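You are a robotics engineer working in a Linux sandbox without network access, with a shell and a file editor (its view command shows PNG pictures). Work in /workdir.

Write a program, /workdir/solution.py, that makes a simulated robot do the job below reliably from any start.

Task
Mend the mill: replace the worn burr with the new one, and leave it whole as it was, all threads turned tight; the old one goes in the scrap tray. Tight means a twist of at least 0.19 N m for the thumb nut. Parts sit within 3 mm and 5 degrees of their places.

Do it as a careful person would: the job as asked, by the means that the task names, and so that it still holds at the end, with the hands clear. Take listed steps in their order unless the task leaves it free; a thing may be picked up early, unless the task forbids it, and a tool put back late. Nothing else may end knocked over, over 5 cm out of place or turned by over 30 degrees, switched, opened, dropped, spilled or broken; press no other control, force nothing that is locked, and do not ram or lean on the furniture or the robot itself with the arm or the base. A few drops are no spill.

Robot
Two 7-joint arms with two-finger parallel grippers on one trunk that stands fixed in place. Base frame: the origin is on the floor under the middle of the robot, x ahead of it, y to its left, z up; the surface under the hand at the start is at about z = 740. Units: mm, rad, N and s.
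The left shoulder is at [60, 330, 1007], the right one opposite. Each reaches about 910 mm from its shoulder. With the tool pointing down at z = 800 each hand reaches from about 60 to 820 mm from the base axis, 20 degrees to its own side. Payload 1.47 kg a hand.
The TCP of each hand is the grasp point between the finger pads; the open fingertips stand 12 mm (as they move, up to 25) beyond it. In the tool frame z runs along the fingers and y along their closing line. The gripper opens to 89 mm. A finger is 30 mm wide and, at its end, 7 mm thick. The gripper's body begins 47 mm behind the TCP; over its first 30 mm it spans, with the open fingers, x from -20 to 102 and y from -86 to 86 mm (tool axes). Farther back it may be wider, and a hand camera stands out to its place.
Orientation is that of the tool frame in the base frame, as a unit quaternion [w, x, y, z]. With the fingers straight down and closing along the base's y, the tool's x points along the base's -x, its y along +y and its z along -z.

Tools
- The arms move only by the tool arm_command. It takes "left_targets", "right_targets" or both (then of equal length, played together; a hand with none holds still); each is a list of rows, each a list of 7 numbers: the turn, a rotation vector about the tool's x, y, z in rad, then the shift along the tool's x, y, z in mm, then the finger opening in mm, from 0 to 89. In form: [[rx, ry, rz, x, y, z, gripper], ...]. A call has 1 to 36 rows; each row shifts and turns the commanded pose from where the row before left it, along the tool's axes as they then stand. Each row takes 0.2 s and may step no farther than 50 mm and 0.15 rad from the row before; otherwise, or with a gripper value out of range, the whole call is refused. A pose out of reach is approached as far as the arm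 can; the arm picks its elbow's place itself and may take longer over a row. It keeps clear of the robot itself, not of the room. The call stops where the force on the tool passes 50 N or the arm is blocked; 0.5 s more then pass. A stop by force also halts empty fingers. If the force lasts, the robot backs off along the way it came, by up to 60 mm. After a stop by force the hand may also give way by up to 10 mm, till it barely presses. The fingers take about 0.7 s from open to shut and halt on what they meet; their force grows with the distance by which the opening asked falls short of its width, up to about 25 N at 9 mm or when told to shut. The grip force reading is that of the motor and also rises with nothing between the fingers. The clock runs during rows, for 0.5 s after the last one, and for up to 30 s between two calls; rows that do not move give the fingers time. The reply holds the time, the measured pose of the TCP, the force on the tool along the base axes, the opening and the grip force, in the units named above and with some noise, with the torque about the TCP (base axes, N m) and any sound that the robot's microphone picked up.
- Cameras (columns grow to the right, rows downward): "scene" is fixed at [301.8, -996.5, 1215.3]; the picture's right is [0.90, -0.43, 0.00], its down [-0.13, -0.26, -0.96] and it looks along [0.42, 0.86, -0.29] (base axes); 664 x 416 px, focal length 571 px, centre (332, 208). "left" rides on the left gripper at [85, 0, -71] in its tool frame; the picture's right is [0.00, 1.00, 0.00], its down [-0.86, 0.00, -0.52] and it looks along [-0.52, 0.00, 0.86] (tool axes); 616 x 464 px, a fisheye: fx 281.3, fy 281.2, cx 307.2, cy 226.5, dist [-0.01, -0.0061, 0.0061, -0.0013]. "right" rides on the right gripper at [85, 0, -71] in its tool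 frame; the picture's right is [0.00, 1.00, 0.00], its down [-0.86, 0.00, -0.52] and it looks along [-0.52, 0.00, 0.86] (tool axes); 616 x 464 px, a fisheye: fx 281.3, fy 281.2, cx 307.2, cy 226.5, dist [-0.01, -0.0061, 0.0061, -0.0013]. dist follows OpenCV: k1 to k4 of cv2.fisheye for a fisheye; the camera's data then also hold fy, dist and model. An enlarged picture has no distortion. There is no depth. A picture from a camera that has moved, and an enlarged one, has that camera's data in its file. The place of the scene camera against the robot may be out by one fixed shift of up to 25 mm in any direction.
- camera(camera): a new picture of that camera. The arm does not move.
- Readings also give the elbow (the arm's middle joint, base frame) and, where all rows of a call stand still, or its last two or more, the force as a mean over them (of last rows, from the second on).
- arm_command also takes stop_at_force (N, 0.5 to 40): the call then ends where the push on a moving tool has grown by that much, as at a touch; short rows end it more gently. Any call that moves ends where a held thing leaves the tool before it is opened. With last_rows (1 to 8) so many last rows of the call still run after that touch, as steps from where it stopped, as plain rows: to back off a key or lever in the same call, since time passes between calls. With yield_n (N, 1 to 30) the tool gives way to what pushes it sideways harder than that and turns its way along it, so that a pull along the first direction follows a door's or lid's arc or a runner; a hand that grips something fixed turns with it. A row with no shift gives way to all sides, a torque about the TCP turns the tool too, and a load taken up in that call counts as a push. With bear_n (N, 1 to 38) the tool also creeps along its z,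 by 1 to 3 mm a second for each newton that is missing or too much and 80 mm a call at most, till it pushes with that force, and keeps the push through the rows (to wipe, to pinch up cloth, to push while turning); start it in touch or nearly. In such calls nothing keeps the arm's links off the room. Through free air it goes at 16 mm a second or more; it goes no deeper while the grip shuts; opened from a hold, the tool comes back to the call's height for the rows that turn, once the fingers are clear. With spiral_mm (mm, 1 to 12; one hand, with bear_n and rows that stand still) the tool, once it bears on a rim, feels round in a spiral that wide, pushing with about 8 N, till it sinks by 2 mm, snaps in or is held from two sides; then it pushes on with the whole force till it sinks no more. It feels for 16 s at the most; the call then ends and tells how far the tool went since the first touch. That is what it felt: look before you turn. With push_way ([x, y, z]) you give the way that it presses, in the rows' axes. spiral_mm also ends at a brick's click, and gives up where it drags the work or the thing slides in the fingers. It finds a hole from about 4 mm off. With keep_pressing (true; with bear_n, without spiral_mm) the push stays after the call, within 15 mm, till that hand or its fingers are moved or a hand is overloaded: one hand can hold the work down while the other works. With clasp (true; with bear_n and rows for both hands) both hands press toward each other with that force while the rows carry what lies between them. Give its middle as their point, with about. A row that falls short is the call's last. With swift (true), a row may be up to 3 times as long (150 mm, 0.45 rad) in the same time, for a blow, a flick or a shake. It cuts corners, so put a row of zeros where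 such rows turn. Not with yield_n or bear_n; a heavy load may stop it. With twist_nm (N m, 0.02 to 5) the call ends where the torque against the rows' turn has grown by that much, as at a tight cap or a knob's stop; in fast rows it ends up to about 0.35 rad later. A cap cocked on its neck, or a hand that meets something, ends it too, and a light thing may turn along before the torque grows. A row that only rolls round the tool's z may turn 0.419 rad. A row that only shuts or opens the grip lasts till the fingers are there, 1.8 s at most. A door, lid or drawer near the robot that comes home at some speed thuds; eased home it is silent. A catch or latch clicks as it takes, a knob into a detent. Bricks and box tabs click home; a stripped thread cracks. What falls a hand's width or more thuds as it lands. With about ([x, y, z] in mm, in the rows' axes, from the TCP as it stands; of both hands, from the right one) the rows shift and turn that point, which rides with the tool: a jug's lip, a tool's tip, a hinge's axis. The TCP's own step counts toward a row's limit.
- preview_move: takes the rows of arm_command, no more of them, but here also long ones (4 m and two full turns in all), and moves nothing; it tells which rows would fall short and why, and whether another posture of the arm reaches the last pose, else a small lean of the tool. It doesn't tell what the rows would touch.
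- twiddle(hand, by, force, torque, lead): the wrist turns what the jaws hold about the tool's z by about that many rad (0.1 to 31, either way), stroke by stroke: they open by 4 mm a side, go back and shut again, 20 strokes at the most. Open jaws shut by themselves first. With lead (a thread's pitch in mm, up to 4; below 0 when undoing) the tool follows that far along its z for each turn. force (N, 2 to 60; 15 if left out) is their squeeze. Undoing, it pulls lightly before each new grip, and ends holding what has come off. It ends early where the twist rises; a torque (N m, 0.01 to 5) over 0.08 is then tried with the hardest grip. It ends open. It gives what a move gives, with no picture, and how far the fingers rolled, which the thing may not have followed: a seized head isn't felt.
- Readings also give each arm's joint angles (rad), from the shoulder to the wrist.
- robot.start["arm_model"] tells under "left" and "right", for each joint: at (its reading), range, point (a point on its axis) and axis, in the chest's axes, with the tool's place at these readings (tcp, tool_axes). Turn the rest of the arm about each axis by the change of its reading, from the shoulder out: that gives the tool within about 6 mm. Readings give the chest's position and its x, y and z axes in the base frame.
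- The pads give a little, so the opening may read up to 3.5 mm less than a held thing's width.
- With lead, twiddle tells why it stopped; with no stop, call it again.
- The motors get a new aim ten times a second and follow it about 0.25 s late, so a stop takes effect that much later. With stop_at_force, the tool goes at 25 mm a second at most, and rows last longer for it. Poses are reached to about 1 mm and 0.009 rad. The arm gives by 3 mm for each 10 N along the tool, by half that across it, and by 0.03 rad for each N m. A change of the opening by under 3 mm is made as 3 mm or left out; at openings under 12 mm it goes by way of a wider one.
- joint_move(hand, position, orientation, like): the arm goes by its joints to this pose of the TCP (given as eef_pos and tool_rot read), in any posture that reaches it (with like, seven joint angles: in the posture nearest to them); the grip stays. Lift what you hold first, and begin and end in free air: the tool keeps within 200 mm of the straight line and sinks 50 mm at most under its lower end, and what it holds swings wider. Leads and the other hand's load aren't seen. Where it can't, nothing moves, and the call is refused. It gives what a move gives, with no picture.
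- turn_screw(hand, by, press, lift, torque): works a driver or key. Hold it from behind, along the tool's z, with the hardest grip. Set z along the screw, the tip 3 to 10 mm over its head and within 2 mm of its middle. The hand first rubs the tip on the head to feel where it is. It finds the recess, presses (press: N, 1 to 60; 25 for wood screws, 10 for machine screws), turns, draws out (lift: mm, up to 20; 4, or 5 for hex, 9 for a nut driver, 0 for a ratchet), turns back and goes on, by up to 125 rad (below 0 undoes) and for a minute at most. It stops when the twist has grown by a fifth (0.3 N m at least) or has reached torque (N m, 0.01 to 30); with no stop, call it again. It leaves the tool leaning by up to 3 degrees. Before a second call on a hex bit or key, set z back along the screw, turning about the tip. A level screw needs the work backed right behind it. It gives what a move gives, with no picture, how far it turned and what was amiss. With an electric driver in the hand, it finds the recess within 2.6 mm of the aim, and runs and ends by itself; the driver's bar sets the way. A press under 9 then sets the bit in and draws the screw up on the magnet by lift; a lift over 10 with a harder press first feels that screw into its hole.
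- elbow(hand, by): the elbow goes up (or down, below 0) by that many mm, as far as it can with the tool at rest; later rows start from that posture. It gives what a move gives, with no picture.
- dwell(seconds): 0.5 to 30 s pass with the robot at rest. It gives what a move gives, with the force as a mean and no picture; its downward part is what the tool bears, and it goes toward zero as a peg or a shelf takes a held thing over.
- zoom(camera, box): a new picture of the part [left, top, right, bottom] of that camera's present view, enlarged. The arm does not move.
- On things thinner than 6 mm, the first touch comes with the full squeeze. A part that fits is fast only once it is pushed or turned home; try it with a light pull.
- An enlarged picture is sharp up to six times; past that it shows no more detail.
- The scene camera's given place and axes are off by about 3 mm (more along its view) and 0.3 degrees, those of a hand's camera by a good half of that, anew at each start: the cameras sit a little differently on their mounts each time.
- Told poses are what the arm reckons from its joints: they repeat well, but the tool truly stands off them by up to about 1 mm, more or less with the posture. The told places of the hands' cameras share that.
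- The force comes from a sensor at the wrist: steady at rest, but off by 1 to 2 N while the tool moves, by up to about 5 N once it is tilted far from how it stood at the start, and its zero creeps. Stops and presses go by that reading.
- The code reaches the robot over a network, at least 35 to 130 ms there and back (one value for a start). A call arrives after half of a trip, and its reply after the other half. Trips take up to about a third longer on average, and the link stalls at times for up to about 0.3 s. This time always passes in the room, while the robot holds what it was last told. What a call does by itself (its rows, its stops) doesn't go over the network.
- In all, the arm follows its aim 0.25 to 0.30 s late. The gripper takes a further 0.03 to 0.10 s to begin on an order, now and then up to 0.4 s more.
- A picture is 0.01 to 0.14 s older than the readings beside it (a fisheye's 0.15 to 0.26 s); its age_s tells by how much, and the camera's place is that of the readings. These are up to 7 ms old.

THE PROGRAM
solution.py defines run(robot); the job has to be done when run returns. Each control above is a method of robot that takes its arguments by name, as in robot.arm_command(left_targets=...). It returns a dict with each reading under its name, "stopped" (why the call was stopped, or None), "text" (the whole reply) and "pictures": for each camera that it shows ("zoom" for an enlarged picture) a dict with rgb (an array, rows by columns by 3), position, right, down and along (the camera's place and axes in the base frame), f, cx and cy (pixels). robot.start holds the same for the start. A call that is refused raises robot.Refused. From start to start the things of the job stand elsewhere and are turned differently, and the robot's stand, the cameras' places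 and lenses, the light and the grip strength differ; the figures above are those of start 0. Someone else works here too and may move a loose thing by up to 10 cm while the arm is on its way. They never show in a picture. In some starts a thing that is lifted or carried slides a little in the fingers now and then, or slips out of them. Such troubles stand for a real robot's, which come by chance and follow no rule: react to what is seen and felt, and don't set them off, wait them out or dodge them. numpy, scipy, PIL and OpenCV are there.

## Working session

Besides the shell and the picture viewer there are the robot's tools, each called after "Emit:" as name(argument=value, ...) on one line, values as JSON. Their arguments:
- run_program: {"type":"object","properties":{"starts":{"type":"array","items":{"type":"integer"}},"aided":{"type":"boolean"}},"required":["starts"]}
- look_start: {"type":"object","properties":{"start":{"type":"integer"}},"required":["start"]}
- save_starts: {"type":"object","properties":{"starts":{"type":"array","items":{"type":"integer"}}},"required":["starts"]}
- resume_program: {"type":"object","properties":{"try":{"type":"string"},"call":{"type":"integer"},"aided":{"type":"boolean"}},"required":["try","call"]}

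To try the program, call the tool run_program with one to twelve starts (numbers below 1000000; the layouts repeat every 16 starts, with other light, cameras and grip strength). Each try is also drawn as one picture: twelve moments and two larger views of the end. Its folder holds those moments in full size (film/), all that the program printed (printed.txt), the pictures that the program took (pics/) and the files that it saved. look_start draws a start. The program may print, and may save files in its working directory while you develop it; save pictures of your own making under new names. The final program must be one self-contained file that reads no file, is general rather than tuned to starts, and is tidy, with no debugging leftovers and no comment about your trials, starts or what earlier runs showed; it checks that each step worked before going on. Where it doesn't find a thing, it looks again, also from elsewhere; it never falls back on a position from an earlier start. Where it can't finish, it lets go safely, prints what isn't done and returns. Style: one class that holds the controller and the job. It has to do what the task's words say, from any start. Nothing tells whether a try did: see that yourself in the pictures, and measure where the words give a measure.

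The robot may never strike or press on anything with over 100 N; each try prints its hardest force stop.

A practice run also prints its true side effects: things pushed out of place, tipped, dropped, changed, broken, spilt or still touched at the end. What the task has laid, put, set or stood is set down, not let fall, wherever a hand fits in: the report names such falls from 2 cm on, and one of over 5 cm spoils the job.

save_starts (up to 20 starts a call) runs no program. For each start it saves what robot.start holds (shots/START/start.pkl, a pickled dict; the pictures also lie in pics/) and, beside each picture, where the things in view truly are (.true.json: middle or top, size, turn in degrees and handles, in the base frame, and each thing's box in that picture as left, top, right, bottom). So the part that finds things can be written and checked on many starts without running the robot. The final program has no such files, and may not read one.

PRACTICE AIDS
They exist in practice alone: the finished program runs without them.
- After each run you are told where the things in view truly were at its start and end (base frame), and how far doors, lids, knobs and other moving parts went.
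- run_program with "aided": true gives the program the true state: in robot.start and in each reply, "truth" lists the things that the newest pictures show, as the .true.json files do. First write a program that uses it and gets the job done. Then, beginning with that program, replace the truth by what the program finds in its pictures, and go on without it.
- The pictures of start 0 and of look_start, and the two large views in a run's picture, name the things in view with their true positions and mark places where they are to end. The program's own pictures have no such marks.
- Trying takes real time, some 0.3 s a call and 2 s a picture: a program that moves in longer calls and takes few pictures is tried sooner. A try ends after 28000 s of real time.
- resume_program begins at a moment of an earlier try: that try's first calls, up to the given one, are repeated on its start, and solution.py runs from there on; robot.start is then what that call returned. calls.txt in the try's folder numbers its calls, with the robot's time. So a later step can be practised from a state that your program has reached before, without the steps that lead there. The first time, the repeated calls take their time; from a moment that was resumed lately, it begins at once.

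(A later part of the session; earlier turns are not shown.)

View /workdir/runs/023_start4/film.png

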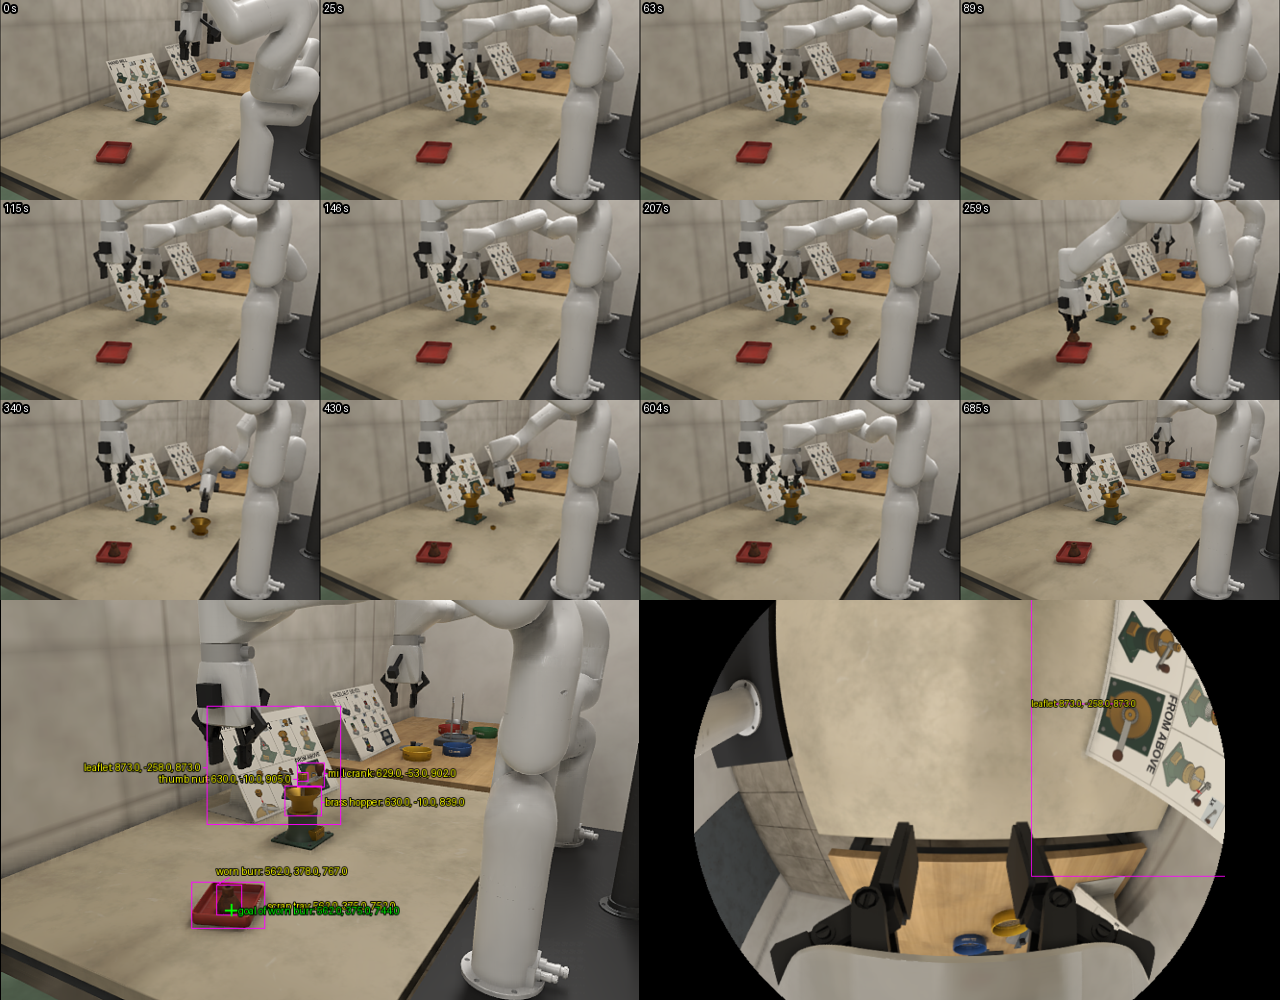

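Emit:
run_program(starts=[6,7,17,18,19,20,25,27,28,29,30,31], aided=true)

```text
start 6: the program ran to its end; ended at 544 s after 330 calls; force stops 0; side effects: none; picture: runs/024_start6/film.png
truly, at the start (base frame, mm): new burr middle [443.0, -148.0, 763.0], turned -129.0 degrees; brass hopper middle [630.0, -60.0, 839.0], turned -90.0 degrees; mill crank middle [630.0, -103.0, 902.0], turned -90.0 degrees; thumb nut middle [630.0, -60.0, 905.0], turned -90.0 degrees; worn burr middle [630.0, -60.0, 828.0], turned -90.0 degrees; scrap top [628.0, 373.0, 744.0], turned -125.0 degrees
truly, at the end (base frame, mm): new burr middle [630.0, -60.0, 828.0], turned -127.0 degrees; brass hopper middle [630.0, -59.0, 839.0], turned -90.0 degrees; mill crank middle [629.0, -103.0, 902.0], turned -91.0 degrees; thumb nut middle [630.0, -60.0, 905.0], turned -58.0 degrees; worn burr middle [628.0, 371.0, 767.0], turned -90.0 degrees; scrap top [628.0, 373.0, 744.0], turned -125.0 degrees; scrap tray middle [628.0, 373.0, 752.0], turned -125.0 degrees; leaflet middle [827.0, -311.0, 873.0], turned -84.0 degrees
The mill is mended.

start 7: the program ran to its end; ended at 492 s after 305 calls; force stops 0; side effects: none; picture: runs/024_start7/film.png
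truly, at the start (base frame, mm): new burr middle [607.0, -302.0, 763.0], turned -10.0 degrees; brass hopper middle [630.0, -110.0, 839.0], turned -90.0 degrees; mill crank middle [630.0, -153.0, 902.0], turned -90.0 degrees; thumb nut middle [630.0, -110.0, 905.0], turned -90.0 degrees; worn burr middle [630.0, -110.0, 828.0], turned -90.0 degrees; scrap top [619.0, 211.0, 744.0], turned -101.0 degrees
truly, at the end (base frame, mm): new burr middle [630.0, -110.0, 828.0], turned -18.0 degrees; brass hopper middle [630.0, -109.0, 839.0], turned -91.0 degrees; mill crank middle [629.0, -153.0, 902.0], turned -91.0 degrees; thumb nut middle [630.0, -110.0, 905.0], turned -8.0 degrees; worn burr middle [616.0, 213.0, 767.0], turned -90.0 degrees; scrap top [619.0, 211.0, 744.0], turned -101.0 degrees; scrap tray middle [619.0, 211.0, 752.0], turned -101.0 degrees; leaflet middle [833.0, -307.0, 873.0], turned -85.0 degrees
The mill is mended.

start 17: the program ran to its end; ended at 503 s after 309 calls; force stops 0; side effects: none; picture: runs/024_start17/film.png
truly, at the start (base frame, mm): new burr middle [709.0, -311.0, 763.0], turned 55.0 degrees; brass hopper middle [630.0, -110.0, 839.0], turned -90.0 degrees; mill crank middle [630.0, -153.0, 902.0], turned -90.0 degrees; thumb nut middle [630.0, -110.0, 905.0], turned -90.0 degrees; worn burr middle [630.0, -110.0, 828.0], turned -90.0 degrees; scrap top [536.0, 254.0, 744.0], turned -85.0 degrees; scrap tray middle [536.0, 254.0, 752.0], turned -85.0 degrees
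truly, at the end (base frame, mm): new burr middle [630.0, -110.0, 828.0], turned 126.0 degrees; brass hopper middle [630.0, -109.0, 839.0], turned -88.0 degrees; mill crank middle [630.0, -153.0, 902.0], turned -91.0 degrees; thumb nut middle [630.0, -110.0, 905.0], turned -14.0 degrees; worn burr middle [537.0, 252.0, 767.0], turned -90.0 degrees; scrap top [536.0, 254.0, 744.0], turned -85.0 degrees; scrap tray middle [536.0, 254.0, 752.0], turned -85.0 degrees
The mill is mended.

start 18: the program ran to its end; ended at 409 s after 259 calls; force stops 0; side effects: none; picture: runs/024_start18/film.png
truly, at the start (base frame, mm): new burr middle [736.0, -70.0, 763.0], turned -176.0 degrees; brass hopper middle [630.0, -10.0, 839.0], turned -90.0 degrees; mill crank middle [630.0, -53.0, 902.0], turned -90.0 degrees; thumb nut middle [630.0, -10.0, 905.0], turned -90.0 degrees; worn burr middle [630.0, -10.0, 828.0], turned -90.0 degrees; scrap top [476.0, 399.0, 744.0], turned -76.0 degrees; scrap tray middle [476.0, 399.0, 752.0], turned -76.0 degrees
truly, at the end (base frame, mm): new burr middle [945.0, -98.0, 765.0], turned -88.0 degrees; brass hopper middle [625.0, -224.0, 770.0], turned -93.0 degrees; mill crank middle [476.0, -115.0, 759.0], turned -90.0 degrees; thumb nut middle [475.0, 51.0, 748.0], turned -55.0 degrees; worn burr middle [477.0, 396.0, 767.0], turned -90.0 degrees; scrap top [477.0, 399.0, 744.0], turned -76.0 degrees; scrap tray middle [477.0, 399.0, 752.0], turned -76.0 degrees; leaflet middle [933.0, -326.0, 873.0], turned -90.0 degrees
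Trying again: the worn burr is not in the fingers.
Trying again: the right hand fell short of its aim.
Setting down: the right hand fell short of its aim.
Setting down: the right hand fell short of its aim.
Setting down: the right hand fell short of its aim.
 331.1 MOVED new burr [689.0, -45.0, 970.0] -> [945. -98. 765.] -88.0 4
Trying again: the right hand fell short of its aim.
Trying again: the right hand fell short of its aim.
Trying again: the right hand fell short of its aim.
Trying again: the right hand fell short of its aim.
Trying again: the right hand fell short of its aim.
Trying again: the right hand fell short of its aim.
Trying again: the right hand fell short of its aim.
Trying again: the right hand fell short of its aim.
Trying again: the right hand fell short of its aim.
Stopped: the new burr could not be moved. Not done: fit the new burr, fit the hopper, fit the crank, fit the thumb nut.
Not home: the right hand fell short of its aim.

start 19: the program ran to its end; ended at 504 s after 309 calls; force stops 0; side effects: none; picture: runs/024_start19/film.png
truly, at the start (base frame, mm): new burr middle [534.0, -170.0, 763.0], turned 54.0 degrees; brass hopper middle [630.0, -60.0, 839.0], turned -90.0 degrees; mill crank middle [630.0, -103.0, 902.0], turned -90.0 degrees; thumb nut middle [630.0, -60.0, 905.0], turned -90.0 degrees; worn burr middle [630.0, -60.0, 828.0], turned -90.0 degrees; scrap top [622.0, 381.0, 744.0], turned -87.0 degrees
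truly, at the end (base frame, mm): new burr middle [630.0, -60.0, 828.0], turned 55.0 degrees; brass hopper middle [630.0, -60.0, 839.0], turned -88.0 degrees; mill crank middle [629.0, -103.0, 902.0], turned -91.0 degrees; thumb nut middle [630.0, -60.0, 905.0], turned -57.0 degrees; worn burr middle [618.0, 379.0, 767.0], turned -90.0 degrees; scrap top [622.0, 381.0, 744.0], turned -87.0 degrees; scrap tray middle [622.0, 381.0, 752.0], turned -87.0 degrees; leaflet middle [865.0, -378.0, 873.0], turned -97.0 degrees
The mill is mended.

start 20: the program ran to its end; ended at 775 s after 399 calls; force stops 0; side effects: none; picture: runs/024_start20/film.png
truly, at the start (base frame, mm): new burr middle [667.0, -224.0, 763.0], turned 15.0 degrees; brass hopper middle [630.0, -10.0, 839.0], turned -90.0 degrees; mill crank middle [630.0, -53.0, 902.0], turned -90.0 degrees; thumb nut middle [630.0, -10.0, 905.0], turned -90.0 degrees; worn burr middle [630.0, -10.0, 828.0], turned -90.0 degrees; scrap top [562.0, 376.0, 744.0], turned -68.0 degrees
truly, at the end (base frame, mm): new burr middle [630.0, -10.0, 828.0], turned 17.0 degrees; brass hopper middle [629.0, -10.0, 839.0], turned -92.0 degrees; mill crank middle [630.0, -53.0, 902.0], turned -91.0 degrees; thumb nut middle [630.0, -10.0, 905.0], turned -58.0 degrees; worn burr middle [565.0, 371.0, 767.0], turned -99.0 degrees; scrap top [562.0, 376.0, 744.0], turned -68.0 degrees; scrap tray middle [562.0, 376.0, 752.0], turned -68.0 degrees; leaflet middle [873.0, -258.0, 873.0], turned -96.0 degrees
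Trying again: the worn burr is not in the fingers.
 405.5 MOVED mill crank [475.0, -117.0, 759.0] -> [ 496. -196.  759.] -86.0 0
Trying again: the crank is not where it was.
Trying again: the crank is not in the fingers.
Trying again: the crank is not in the fingers.
The mill is mended.

start 25: the program ran to its end; ended at 757 s after 483 calls; force stops 0; side effects: none; picture: runs/024_start25/film.png
truly, at the start (base frame, mm): new burr middle [821.0, -169.0, 763.0], turned -142.0 degrees; brass hopper middle [680.0, -160.0, 839.0], turned -90.0 degrees; mill crank middle [680.0, -203.0, 902.0], turned -90.0 degrees; thumb nut middle [680.0, -160.0, 905.0], turned -90.0 degrees; worn burr middle [680.0, -160.0, 828.0], turned -90.0 degrees; scrap top [522.0, 212.0, 744.0], turned -84.0 degrees; scrap tray middle [522.0, 212.0, 752.0], turned -84.0 degrees
truly, at the end (base frame, mm): new burr middle [824.0, -143.0, 757.0], turned -52.0 degrees; brass hopper middle [626.0, -399.0, 770.0], turned -90.0 degrees; mill crank middle [526.0, -268.0, 759.0], turned -90.0 degrees; thumb nut middle [525.0, -99.0, 748.0], turned -21.0 degrees; worn burr middle [523.0, 209.0, 767.0], turned -90.0 degrees; scrap top [522.0, 212.0, 744.0], turned -84.0 degrees; scrap tray middle [522.0, 212.0, 752.0], turned -84.0 degrees; leaflet middle [889.0, -519.0, 873.0], turned -79.0 degrees
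Trying again: the right hand fell short of its aim.
Setting down: the right hand fell short of its aim.
Setting down: the right hand fell short of its aim.
Setting down: the right hand fell short of its aim.
 317.9 MOVED new burr [760.0, -138.0, 955.0] -> [ 812. -152.  767.] -55.0 167
 319.6 MOVED new burr [812.0, -152.0, 767.0] -> [ 824. -143.  757.] -52.0 107
Trying again: the right hand fell short of its aim.
Trying again: the right hand fell short of its aim.
Trying again: the right hand fell short of its aim.
Trying again: the right hand fell short of its aim.
Trying again: the right hand fell short of its aim.
Trying again: the right hand fell short of its aim.
Trying again: the right hand fell short of its aim.
Trying again: the new burr is not where it was.
Trying again: the new burr is not where it was.
Stopped: the new burr could not be moved. Not done: fit the new burr, fit the hopper, fit the crank, fit the thumb nut.

start 27: the program ran to its end; ended at 494 s after 310 calls; force stops 0; side effects: none; picture: runs/024_start27/film.png
truly, at the start (base frame, mm): new burr middle [630.0, -239.0, 763.0], turned -140.0 degrees; brass hopper middle [680.0, -110.0, 839.0], turned -90.0 degrees; mill crank middle [680.0, -153.0, 902.0], turned -90.0 degrees; thumb nut middle [680.0, -110.0, 905.0], turned -90.0 degrees; worn burr middle [680.0, -110.0, 828.0], turned -90.0 degrees; scrap top [603.0, 367.0, 744.0], turned -120.0 degrees
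truly, at the end (base frame, mm): new burr middle [680.0, -110.0, 828.0], turned -127.0 degrees; brass hopper middle [681.0, -109.0, 839.0], turned -90.0 degrees; mill crank middle [680.0, -153.0, 902.0], turned -91.0 degrees; thumb nut middle [680.0, -110.0, 905.0], turned -9.0 degrees; worn burr middle [603.0, 363.0, 767.0], turned -90.0 degrees; scrap top [603.0, 367.0, 744.0], turned -120.0 degrees; scrap tray middle [603.0, 367.0, 752.0], turned -120.0 degrees
Trying again: the right hand fell short of its aim.
The mill is mended.

start 28: the program ran to its end; ended at 531 s after 323 calls; force stops 0; side effects: none; picture: runs/024_start28/film.png
truly, at the start (base frame, mm): new burr middle [662.0, -217.0, 763.0], turned 18.0 degrees; brass hopper middle [630.0, -110.0, 839.0], turned -90.0 degrees; mill crank middle [630.0, -153.0, 902.0], turned -90.0 degrees; thumb nut middle [630.0, -110.0, 905.0], turned -90.0 degrees; worn burr middle [630.0, -110.0, 828.0], turned -90.0 degrees; scrap top [413.0, 194.0, 744.0], turned -128.0 degrees; scrap tray middle [413.0, 194.0, 752.0], turned -128.0 degrees
truly, at the end (base frame, mm): new burr middle [630.0, -110.0, 828.0], turned -2.0 degrees; brass hopper middle [631.0, -109.0, 839.0], turned -90.0 degrees; mill crank middle [629.0, -153.0, 902.0], turned -91.0 degrees; thumb nut middle [630.0, -110.0, 905.0], turned -14.0 degrees; worn burr middle [417.0, 197.0, 767.0], turned -90.0 degrees; scrap top [413.0, 194.0, 744.0], turned -128.0 degrees; scrap tray middle [413.0, 194.0, 752.0], turned -128.0 degrees
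Trying again: the thumb nut is not in the fingers.
The mill is mended.

start 29: the program ran to its end; ended at 591 s after 335 calls; force stops 0; side effects: none; picture: runs/024_start29/film.png
truly, at the start (base frame, mm): new burr middle [627.0, -311.0, 763.0], turned 70.0 degrees; brass hopper middle [680.0, -110.0, 839.0], turned -90.0 degrees; mill crank middle [680.0, -153.0, 902.0], turned -90.0 degrees; thumb nut middle [680.0, -110.0, 905.0], turned -90.0 degrees; worn burr middle [680.0, -110.0, 828.0], turned -90.0 degrees; scrap top [696.0, 260.0, 744.0], turned -138.0 degrees
truly, at the end (base frame, mm): new burr middle [680.0, -110.0, 828.0], turned 116.0 degrees; brass hopper middle [679.0, -109.0, 839.0], turned -91.0 degrees; mill crank middle [680.0, -153.0, 902.0], turned -90.0 degrees; thumb nut middle [680.0, -110.0, 905.0], turned -38.0 degrees; worn burr middle [694.0, 260.0, 767.0], turned -90.0 degrees; scrap top [696.0, 260.0, 744.0], turned -138.0 degrees; scrap tray middle [696.0, 260.0, 752.0], turned -138.0 degrees
Trying again: the crank is not in the fingers.
Trying again: the new burr is not in the fingers.
The mill is mended.

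start 30: the program ran to its end; ended at 883 s after 459 calls; force stops 0; side effects: none; picture: runs/024_start30/film.png
truly, at the start (base frame, mm): new burr middle [641.0, -121.0, 763.0], turned 180.0 degrees; brass hopper middle [630.0, 40.0, 839.0], turned -90.0 degrees; mill crank middle [630.0, -3.0, 902.0], turned -90.0 degrees; thumb nut middle [630.0, 40.0, 905.0], turned -90.0 degrees; worn burr middle [630.0, 40.0, 828.0], turned -90.0 degrees; scrap top [485.0, 496.0, 744.0], turned -73.0 degrees; scrap tray middle [485.0, 496.0, 752.0], turned -73.0 degrees
truly, at the end (base frame, mm): new burr middle [630.0, 40.0, 828.0], turned 179.0 degrees; brass hopper middle [629.0, 39.0, 839.0], turned -88.0 degrees; mill crank middle [630.0, -3.0, 902.0], turned -90.0 degrees; thumb nut middle [630.0, 40.0, 905.0], turned 111.0 degrees; worn burr middle [490.0, 485.0, 767.0], turned -62.0 degrees; scrap top [485.0, 496.0, 744.0], turned -73.0 degrees; scrap tray middle [485.0, 496.0, 752.0], turned -73.0 degrees
Trying again: the thumb nut is not in the fingers.
Trying again: the thumb nut is not in the fingers.
Trying again: the thumb nut does not stand upright yet.
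Trying again: the right hand fell short of its aim.
Trying again: the right hand fell short of its aim.
Trying again: the thumb nut does not stand upright yet.
Trying again: the worn burr is not in the fingers.
 497.2 MOVED worn burr [294.0, -85.0, 774.0] -> [332. -87. 757.] -81.0 107
Trying again: the worn burr is not in the fingers.
Trying again: the worn burr is not in the fingers.
The mill is mended.

start 31: the program ran to its end; ended at 607 s after 339 calls; force stops 0; side effects: none; picture: runs/024_start31/film.png
truly, at the start (base frame, mm): new burr middle [615.0, -215.0, 763.0], turned -98.0 degrees; brass hopper middle [630.0, -10.0, 839.0], turned -90.0 degrees; mill crank middle [630.0, -53.0, 902.0], turned -90.0 degrees; thumb nut middle [630.0, -10.0, 905.0], turned -90.0 degrees; worn burr middle [630.0, -10.0, 828.0], turned -90.0 degrees; scrap top [441.0, 332.0, 744.0], turned -76.0 degrees; scrap tray middle [441.0, 332.0, 752.0], turned -76.0 degrees
truly, at the end (base frame, mm): new burr middle [630.0, -11.0, 828.0], turned -90.0 degrees; brass hopper middle [629.0, -11.0, 839.0], turned -95.0 degrees; mill crank middle [629.0, -53.0, 902.0], turned -91.0 degrees; thumb nut middle [630.0, -10.0, 905.0], turned -60.0 degrees; worn burr middle [444.0, 333.0, 767.0], turned -90.0 degrees; scrap top [441.0, 332.0, 744.0], turned -76.0 degrees; scrap tray middle [441.0, 332.0, 752.0], turned -76.0 degrees
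Trying again: the crank is not in the fingers.
 451.9 MOVED thumb nut [474.0, 49.0, 748.0] -> [539. 101. 748.] -50.0 0
Trying again: the thumb nut is not in the fingers.
The mill is mended.
```

```bash
cd /workdir; grep -n "" runs/024_start18/log.txt | sed -n '/find_around new burr/,$p' | tail -n +1 | cut -c1-250 | awk -F: '$1>48' | head -50; echo; sed -n '/PLAN new burr/,$p' runs/024_start25/log.txt | cut -c1-250 | head -50; grep -B6 -A6 "fell short" runs/024_start27/log.txt | cut -c1-250
```

```text
49: 259.5 PLAN worn burr left heading 90 lean -0 twist -0.76 rel -0
50: 265.0    26 find worn burr span 12 score 0.90 at [374.1   0.6 740. ] tilt 0 d [0.5 0.4 0. ] [ 0.  0. -0.] err [-0.9 -0.4  0. ] yaw -90.0 tilt 0
51: 265.0 PLAN worn burr left heading 90 lean -0 twist -0.76 rel -0
52: 272.9 TOOK worn burr l p [374.5   0.8 815. ] ln -0 tw -0.76 F [-0.1 -0.3 -2.2] T -0.02 o 20.6 q [ 0.4  0.2  0.5  2.3 -0.2  0.7 -0.6]
53: 278.4    tray (array([471.9, 389.9, 744. ]), ' err [-4.1 -9.1  0. ] yaw -76.0 tilt None')
54: 281.1    27 inspect_hold worn burr span 9 score 0.85 at [476.1 396.3 802.3] tilt 1 d [-0.  -0.6 -1.2] [-0.  -0.8 -0. ] err [-0.9 -0.7 -1.7] yaw -90.0 tilt 0
55: 286.5 LOWER worn burr [476.5 396.6 744. ] left -1.6 stop l p [476.8 395.3 803.6] ln -0 tw -1.73 F [ 0.  -0.4 -2.1] T -0.01 o 20.6 q [-0.1  0.1 -0.   2.4 -0.   0.6 -1.7]  err [-0.5  0.6  0. ] yaw -90.0 tilt 0
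56: 290.6    28 find worn burr span 8 score 0.90 at [476.1 395.2 744. ] tilt 0 d [ 1.4 -0.4  0. ] [ 0.  0. -0.] err [-0.9 -0.8  0. ] yaw -90.0 tilt 0
57: 290.6    tray (array([472.9, 388.9, 744. ]), ' err [ -4.1 -10.1   0. ] yaw -76.0 tilt None')
58: 297.1    29 find_around new burr span 130 score 0.76 at [736.2 -70.4 740. ] tilt 0 d [-0.4 -0.6  0. ] [0. 0. 0.] err [ 0.2 -0.4  0. ] yaw -176.0 tilt 0
59: 297.1    30 find new burr span 8 score 0.62 at [736.9 -71.2 740. ] tilt 0 d [0.7 0.7 0. ] [0. 0. 0.] err [ 0.9 -1.2  0. ] yaw -176.0 tilt 0
60: 297.1 PLAN new burr right heading -90 lean 20 twist 1.21 rel 20
61: 303.0    31 find new burr span 12 score 0.76 at [736.5 -70.7 740. ] tilt 0 d [-0.5 -0.4  0. ] [0. 0. 0.] err [ 0.5 -0.7  0. ] yaw -176.0 tilt 0
62: 303.0 PLAN new burr right heading -90 lean 20 twist 1.21 rel 20
63: 311.0 TOOK new burr r p [736.6 -78.1 812.8] ln 20 tw 1.22 F [-0.1 -0.2 -1.8] T -0.01 o 22.0 q [ 0.1  1.   0.3  1.   0.1  1.1 -1.4]
64: 314.1 TEXT right hand out of reach, approached as far as the arm can: row 1 (row 1: joint 4 at its end (1 is at the shoulder); short by 8.0 mm and 0.0 rad)
65:Trying again: the right hand fell short of its aim.
66: 317.8 TEXT right hand out of reach, approached as far as the arm can: row 1 (row 1: joint 4 at its end (1 is at the shoulder); short by 30.0 mm and 0.0 rad)
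67: 318.6 TEXT right hand out of reach, approached as far as the arm can: row 1 (row 1: joint 4 at its end (1 is at the shoulder); short by 24.0 mm and 0.0 rad)
68:Setting down: the right hand fell short of its aim.
69: 322.3 TEXT right hand out of reach, approached as far as the arm can: row 1 (row 1: joint 4 at its end (1 is at the shoulder); short by 30.0 mm and 0.0 rad)
70: 323.1 TEXT right hand out of reach, approached as far as the arm can: row 1 (row 1: joint 4 at its end (1 is at the shoulder); short by 24.0 mm and 0.0 rad)
71:Setting down: the right hand fell short of its aim.
72: 326.9 TEXT right hand out of reach, approached as far as the arm can: row 1 (row 1: joint 4 at its end (1 is at the shoulder); short by 28.0 mm and 0.0 rad)
73: 327.7 TEXT right hand out of reach, approached as far as the arm can: row 1 (row 1: joint 4 at its end (1 is at the shoulder); short by 24.0 mm and 0.0 rad)
74:Setting down: the right hand fell short of its aim.
75: 328.9 TEXT right hand out of reach, approached as far as the arm can: row 3 (row 3: joint 4 at its end (1 is at the shoulder); short by 6.0 mm and 0.0 rad)
76: 330.1 TEXT right hand out of reach, approached as far as the arm can: row 3 (row 3: joint 4 at its end (1 is at the shoulder); short by 6.0 mm and 0.0 rad)
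77: 331.1 MOVED new burr [689.0, -45.0, 970.0] -> [945. -98. 765.] -88.0 4
78: 331.1 TEXT heard: thud
79: 334.6    32 find_around new burr span 130 score 0.48 at [587.7  36.  740. ] tilt 0 d [-100.1   83.1    0. ] [0. 0. 0.] err [-357.3  134.     0. ] yaw -88.0 tilt 4
80: 334.6    33 find new burr span 3 score 0.53 at [574.5  20.8 760.3] tilt 102 d [ 0.7 -0.9  0.7] [ 0.7 -1.1  0.2] err [-370.5  118.8   20.3] yaw -88.0 tilt 4 alt 0:0.26 100:0.53 110:0.32
81: 340.8 TEXT right hand out of reach, approached as far as the arm can: row 1 (row 1: joint 4 at its end (1 is at the shoulder); short by 22.0 mm and 0.0 rad)
82:Trying again: the right hand fell short of its aim.
83: 342.9    34 find_around new burr span 130 score 0.49 at [588.4  36.  740. ] tilt 0 d [-99.4  83.2   0. ] [0. 0. 0.] err [-356.6  134.     0. ] yaw -88.0 tilt 4
84: 342.9    35 find new burr span 3 score 0.35 at [574.3  21.8 760.1] tilt 102 d [ 0.1 -0.1  0. ] [ 0.  -0.1  0. ] err [-370.7  119.8   20.1] yaw -88.0 tilt 4 alt 0:0.28 100:0.35 110:0.53
85: 349.0 TEXT right hand out of reach, approached as far as the arm can: row 1 (row 1: joint 4 at its end (1 is at the shoulder); short by 25.0 mm and 0.0 rad)
86:Trying again: the right hand fell short of its aim.
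87: 350.9    36 find_around new burr span 130 score 0.49 at [588.1  36.7 740. ] tilt 0 d [-99.7  83.9   0. ] [0. 0. 0.] err [-356.9  134.7    0. ] yaw -88.0 tilt 4
88: 350.9    37 find new burr span 3 score 0.35 at [574.3  22.6 759.9] tilt 102 d [0.3 1.2 0.3] [-0.  -0.5 -0. ] err [-370.7  120.6   19.9] yaw -88.0 tilt 4 alt 0:0.24 100:0.35 110:0.36
89: 357.4 TEXT right hand out of reach, approached as far as the arm can: row 1 (row 1: joint 4 at its end (1 is at the shoulder); short by 25.0 mm and 0.0 rad)
90:Trying again: the right hand fell short of its aim.
91: 359.3    38 find_around new burr span 130 score 0.48 at [588.4  36.6 740. ] tilt 0 d [-99.4  83.8   0. ] [0. 0. 0.] err [-356.6  134.6    0. ] yaw -88.0 tilt 4
92: 359.3    39 find new burr span 3 score 0.35 at [574.2  17.  760. ] tilt 102 d [ 0.1 -0.1  0.1] [-0.  -0.2 -0. ] err [-370.8  115.    20. ] yaw -88.0 tilt 4 alt 0:0.26 100:0.35 110:0.53
93: 365.8 TEXT right hand out of reach, approached as far as the arm can: row 1 (row 1: joint 4 at its end (1 is at the shoulder); short by 25.0 mm and 0.0 rad)
94:Trying again: the right hand fell short of its aim.
95: 367.7    40 find_around new burr span 130 score 0.49 at [588.1  37.  740. ] tilt 0 d [-99.7  84.1   0. ] [0. 0. 0.] err [-356.9  135.     0. ] yaw -88.0 tilt 4
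96: 367.7    41 find new burr span 3 score 0.35 at [574.5  17.3 760.2] tilt 102 d [ 0.1 -0.5  0.3] [-0.  -0.2 -0. ] err [-370.5  115.3   20.2] yaw -88.0 tilt 4 alt 0:0.25 100:0.35 110:0.35
97: 373.9 TEXT right hand out of reach, approached as far as the arm can: row 1 (row 1: joint 4 at its end (1 is at the shoulder); short by 23.0 mm and 0.0 rad)
98:Trying again: the right hand fell short of its aim.

 281.0 PLAN new burr right heading -140 lean 20 twist 0.50 rel 20
 287.9    34 find new burr span 12 score 0.72 at [ 821.2 -170.   740. ] tilt 0 d [-0.2 -0.4  0. ] [0. 0. 0.] err [ 0.2 -1.   0. ] yaw -142.0 tilt 0
 287.9 PLAN new burr right heading -140 lean 20 twist 0.50 rel 20
 295.9 TOOK new burr r p [ 816.2 -174.5  813.1] ln 20 tw 0.50 F [-0.1 -0.1 -2. ] T 0.0 o 21.2 q [ 0.1  1.1  0.1  0.9  0.1  0.8 -0.6]
 300.2 TEXT right hand out of reach, approached as far as the arm can: row 3 (row 3: joint 4 at its end (1 is at the shoulder); short by 21.0 mm and 0.122 rad)
Trying again: the right hand fell short of its aim.
 304.2 TEXT right hand out of reach, approached as far as the arm can: row 1 (row 1: joint 4 at its end (1 is at the shoulder); short by 28.0 mm and 0.052 rad)
 305.0 TEXT right hand out of reach, approached as far as the arm can: row 1 (row 1: joint 4 at its end (1 is at the shoulder); short by 21.0 mm and 0.035 rad)
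Setting down: the right hand fell short of its aim.
 308.8 TEXT right hand out of reach, approached as far as the arm can: row 1 (row 1: joint 4 at its end (1 is at the shoulder); short by 27.0 mm and 0.052 rad)
 309.6 TEXT right hand out of reach, approached as far as the arm can: row 1 (row 1: joint 4 at its end (1 is at the shoulder); short by 23.0 mm and 0.035 rad)
Setting down: the right hand fell short of its aim.
 313.8 TEXT right hand out of reach, approached as far as the arm can: row 1 (row 1: joint 4 at its end (1 is at the shoulder); short by 26.0 mm and 0.052 rad)
 314.6 TEXT right hand out of reach, approached as far as the arm can: row 1 (row 1: joint 4 at its end (1 is at the shoulder); short by 22.0 mm and 0.035 rad)
Setting down: the right hand fell short of its aim.
 315.7 TEXT right hand out of reach, approached as far as the arm can: row 3 (row 3: joint 4 at its end (1 is at the shoulder); short by 6.0 mm and 0.0 rad)
 316.9 TEXT right hand out of reach, approached as far as the arm can: row 3 (row 3: joint 4 at its end (1 is at the shoulder); short by 6.0 mm and 0.0 rad)
 317.9 MOVED new burr [760.0, -138.0, 955.0] -> [ 812. -152.  767.] -55.0 167
 317.9 TEXT heard: thud
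 319.6 MOVED new burr [812.0, -152.0, 767.0] -> [ 824. -143.  757.] -52.0 107
 321.9    35 find_around new burr span 130 score 0.43 at [ 638.  -108.1  740. ] tilt 0 d [-121.3   31.4    0. ] [0. 0. 0.] cerr [-186.    34.9    6. ] tilt 107
 321.9    36 find new burr span 3 score 0.56 at [ 623.2 -127.9  758.6] tilt 100 d [ 0.9 -0.2 -0. ] [ 0.1 -1.2  0. ] cerr [-178.1   15.1   -2.5] tilt 107 alt 0:0.33 100:0.56 110:0.53
 330.1    37 find_around new burr span 130 score 0.36 at [ 984.6 -452.4  740. ] tilt 0 d [ -46.9 -128.9    0. ] [0. 0. 0.] cerr [ 160.6 -309.4    6. ] tilt 107
 330.1    38 find new burr span 3 score 0.25 at [1011.3 -487.2  768.4] tilt 113 d [-2.7 -3.7 -1.6] [-1.   4.2 -0.3] cerr [ 194.5 -324.3    2.4] tilt 107 alt 0:0.31 110:0.32
 338.2    39 find_around new burr span 130 score 0.21 at [1081.8 -191.9  740. ] tilt 0 d [  56.7 -116.4    0. ] [0. 0. 0.] cerr [257.8 -48.9   6. ] tilt 107
 341.2    40 find_around new burr span 130 score 0.30 at [ 847.7 -365.4  740. ] tilt 0 d [-76.1 -67.3   0. ] [0. 0. 0.] cerr [  23.7 -222.4    6. ] tilt 107
 341.2    41 find new burr span 3 score 0.51 at [ 911.9 -370.8  762.3] tilt 105 d [ 0.3 -0.1 -0.1] [ 0.  -0.4  0. ] cerr [  93.9 -206.4   -0.6] tilt 107 alt 0:0.11 110:0.51
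 347.6 TEXT right hand out of reach, approached as far as the arm can: row 1 (row 1: joint 4 at its end (1 is at the shoulder); short by 26.0 mm and 0.0 rad)
Trying again: the right hand fell short of its aim.
 350.0    42 find_around new burr span 130 score 0.44 at [ 637.6 -108.5  740. ] tilt 0 d [-121.7   31.     0. ] [0. 0. 0.] cerr [-186.4   34.5    6. ] tilt 107
 350.0    43 find new burr span 3 score 0.56 at [ 623.  -127.8  758.7] tilt 100 d [0.7 0.3 0. ] [-0. -1. -0.] cerr [-178.4   15.2   -2.4] tilt 107 alt 0:0.33 100:0.56 110:0.53
 359.6    44 find_around new burr span 130 score 0.36 at [ 984.  -450.5  740. ] tilt 0 d [ -47.4 -121.6    0. ] [0. 0. 0.] cerr [ 160.  -307.5    6. ] tilt 107
 359.6    45 find new burr span 3 score 0.26 at [1006.1 -477.8  770. ] tilt 115 d [-5.6  2.8  3.3] [6.1 5.7 2.2] cerr [ 190.8 -316.     3.1] tilt 107 alt 0:0.32 110:0.33
 368.8    46 find_around new burr span 130 score 0.19 at [1084.   -32.2  740. ] tilt 0 d [59.  48.2  0. ] [0. 0. 0.] cerr [260.  110.8   6. ] tilt 107
 371.9    47 find_around new burr span 130 score 0.29 at [ 848.6 -364.5  740. ] tilt 0 d [-71.9 -65.8   0. ] [0. 0. 0.] cerr [  24.6 -221.5    6. ] tilt 107
 373.2 TEXT right hand out of reach, approached as far as the arm can: row 1 (row 1: joint 4 at its end (1 is at the shoulder); short by 31.0 mm and 0.0 rad)
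Trying again: the right hand fell short of its aim.
 375.8    48 find_around new burr span 130 score 0.46 at [ 637.8 -108.4  740. ] tilt 0 d [-121.5   31.1    0. ] [0. 0. 0.] cerr [-186.2   34.6    6. ] tilt 107
 375.8    49 find new burr span 3 score 0.56 at [ 623.3 -127.8  758.5] tilt 100 d [1.  0.1 0. ] [ 0.  -1.2  0. ] cerr [-178.    15.1   -2.5] tilt 107 alt 0:0.33 100:0.56 110:0.53
 384.5    50 find_around new burr span 130 score 0.37 at [ 984.1 -441.6  740. ] tilt 0 d [ -46.6 -102.6    0. ] [0. 0. 0.] cerr [ 160.1 -298.6    6. ] tilt 107
 384.5    51 find new burr span 3 score 0.43 at [1013.6 -470.4  760.6] tilt 103 d [ 3.5 -2.2  2.6] [ 1.  -5.5  0.3] cerr [ 197.3 -306.4   -1.5] tilt 107 alt 0:0.32 110:0.43
 392.5    52 find_around new burr span 130 score 0.20 at [1084.5 -211.5  740. ] tilt 0 d [  59.3 -123.4    0. ] [0. 0. 0.] cerr [260.5 -68.5   6. ] tilt 107
 395.4    53 find_around new burr span 130 score 0.19 at [1080.6  -14.2  740. ] tilt 0 d [  62.6 -106.1    0. ] [0. 0. 0.] cerr [256.6 128.8   6. ] tilt 107
 396.8 TEXT right hand out of reach, approached as far as the arm can: row 1 (row 1: joint 4 at its end (1 is at the shoulder); short by 31.0 mm and 0.0 rad)
Trying again: the right hand fell short of its aim.
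 399.8    54 find_around new burr span 130 score 0.44 at [ 635.3 -108.4  740. ] tilt 0 d [-124.    31.1    0. ] [0. 0. 0.] cerr [-188.7   34.6    6. ] tilt 107
 399.8    55 find new burr span 3 score 0.33 at [ 637.5 -107.8  740. ] tilt 0 d [-0.2 -0.1  0. ] [0. 0. 0.] cerr [-186.5   35.2    6. ] tilt 107 alt 0:0.34 110:0.32
 408.1    56 find_around new burr span 130 score 0.37 at [ 984.3 -451.8  740. ] tilt 0 d [ -46.6 -126.5    0. ] [0. 0. 0.] cerr [ 160.3 -308.8    6. ] tilt 107
 408.1    57 find new burr span 3 score 0.24 at [1015.1 -485.5  761.5] tilt 104 d [ 3.  -7.2  3.1] [-9.8 -5.1 -3.4] cerr [ 195.1 -320.5   -1. ] tilt 107 alt 0:0.31 110:0.33
 416.8    58 find_around new burr span 130 score 0.20 at [1084.9 -192.7  740. ] tilt 0 d [  60.3 -117.4    0. ] [0. 0. 0.] cerr [260.9 -49.7   6. ] tilt 107
 298.4    32 find new burr span 0 score 0.71 at [ 680.6 -110.4  805.1] tilt 0 d [-0.2  0.5  0.1] [ 0.  0. -0.] err [ 0.6 -0.4  0.1] yaw -127.0 tilt 0
 302.9    33 find_around hopper span 130 score 0.98 at [ 675.5 -375.1  740. ] tilt 0 d [-0.7  0.1  0. ] [0. 0. 0.] err [ 0.5 -0.1  0. ] yaw -90.0 tilt 0
 302.9    34 find hopper span 8 score 0.91 at [ 675.3 -375.1  740. ] tilt 0 d [-0.  -0.2  0. ] [0. 0. 0.] err [ 0.3 -0.1  0. ] yaw -90.0 tilt 0
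 302.9 PLAN hopper right heading -170 lean -0 twist 0.32 rel -0
 306.3 TEXT right hand out of reach, approached as far as the arm can: row 8 (row 8: the arm is stretched; short by 14.0 mm and 0.105 rad)
 307.2 TEXT right hand out of reach, approached as far as the arm can: row 1 (row 1: the arm is stretched; short by 7.0 mm and 0.052 rad)
Trying again: the right hand fell short of its aim.
 308.0 TEXT right hand out of reach, approached as far as the arm can: row 1 (row 1: the arm is stretched; short by 4.0 mm and 0.0 rad)
 312.4    35 find_around hopper span 130 score 0.98 at [ 675.4 -375.4  740. ] tilt 0 d [0.3 0.2 0. ] [0. 0. 0.] err [ 0.4 -0.4  0. ] yaw -90.0 tilt 0
 312.4    36 find hopper span 8 score 0.92 at [ 675.3 -375.2  740. ] tilt 0 d [-0.2 -0.2  0. ] [0. 0. 0.] err [ 0.3 -0.2  0. ] yaw -90.0 tilt 0
 312.4 PLAN hopper right heading 160 lean -0 twist -0.20 rel -0
 321.1    37 find hopper span 12 score 0.86 at [ 675.  -375.7  740. ] tilt 0 d [ 0.4 -0.3  0. ] [0. 0. 0.] err [-0.  -0.7  0. ] yaw -90.0 tilt 0
 321.1 PLAN hopper right heading 160 lean -0 twist -0.20 rel -0
```

```bash
cd /workdir && head -c 600 runs/024_start18/calls.txt; echo; awk '{ if ($0 ~ /3[0-4][0-9]\.[0-9]/) print }' runs/024_start18/calls.txt | cut -c1-260 | tail -50
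```

```text
1 2.0 s joint_move
2 3.1 s dwell
3 3.1 s camera
4 5.3 s joint_move
5 6.4 s dwell
6 6.5 s camera
7 7.5 s arm_command
8 8.8 s arm_command
9 9.8 s dwell
10 9.9 s camera
11 10.0 s camera
12 11.1 s arm_command
13 13.5 s arm_command
14 14.6 s dwell
15 14.6 s camera
16 14.8 s zoom
17 15.6 s zoom
18 17.2 s arm_command
19 18.2 s dwell
20 18.3 s zoom
21 20.5 s arm_command
22 21.6 s dwell
23 21.7 s zoom
24 25.2 s arm_command
25 26.3 s dwell
26 26.4 s zoom
27 30.1 s arm_command
28 31.2 s dwell
29 31.2 s zoom
30 33.0 s arm_command
31 34.0 s dwell
32 34.1 s zoom
33 39.1 s arm_command
34 40.2 s dwell
35 40.3
182 301.0 s arm_command
183 301.9 s arm_command
184 303.0 s dwell
185 303.1 s zoom
186 305.4 s arm_command
187 308.3 s arm_command
188 309.6 s arm_command
189 311.0 s arm_command
190 313.1 s arm_command
191 314.1 s arm_command
192 315.5 s arm_command
193 317.8 s arm_command
194 318.6 s arm_command
195 320.0 s arm_command
196 322.3 s arm_command
197 323.1 s arm_command
198 324.5 s arm_command
199 326.9 s arm_command
200 327.7 s arm_command
201 328.9 s arm_command
202 330.1 s arm_command
203 331.1 s arm_command
204 332.3 s arm_command
205 333.5 s arm_command
206 334.6 s dwell
207 334.7 s camera
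208 334.8 s zoom
209 335.3 s zoom
210 340.8 s arm_command
211 341.8 s arm_command
212 342.9 s dwell
213 343.0 s camera
214 343.1 s zoom
215 343.6 s zoom
216 349.0 s arm_command
217 349.8 s arm_command
```

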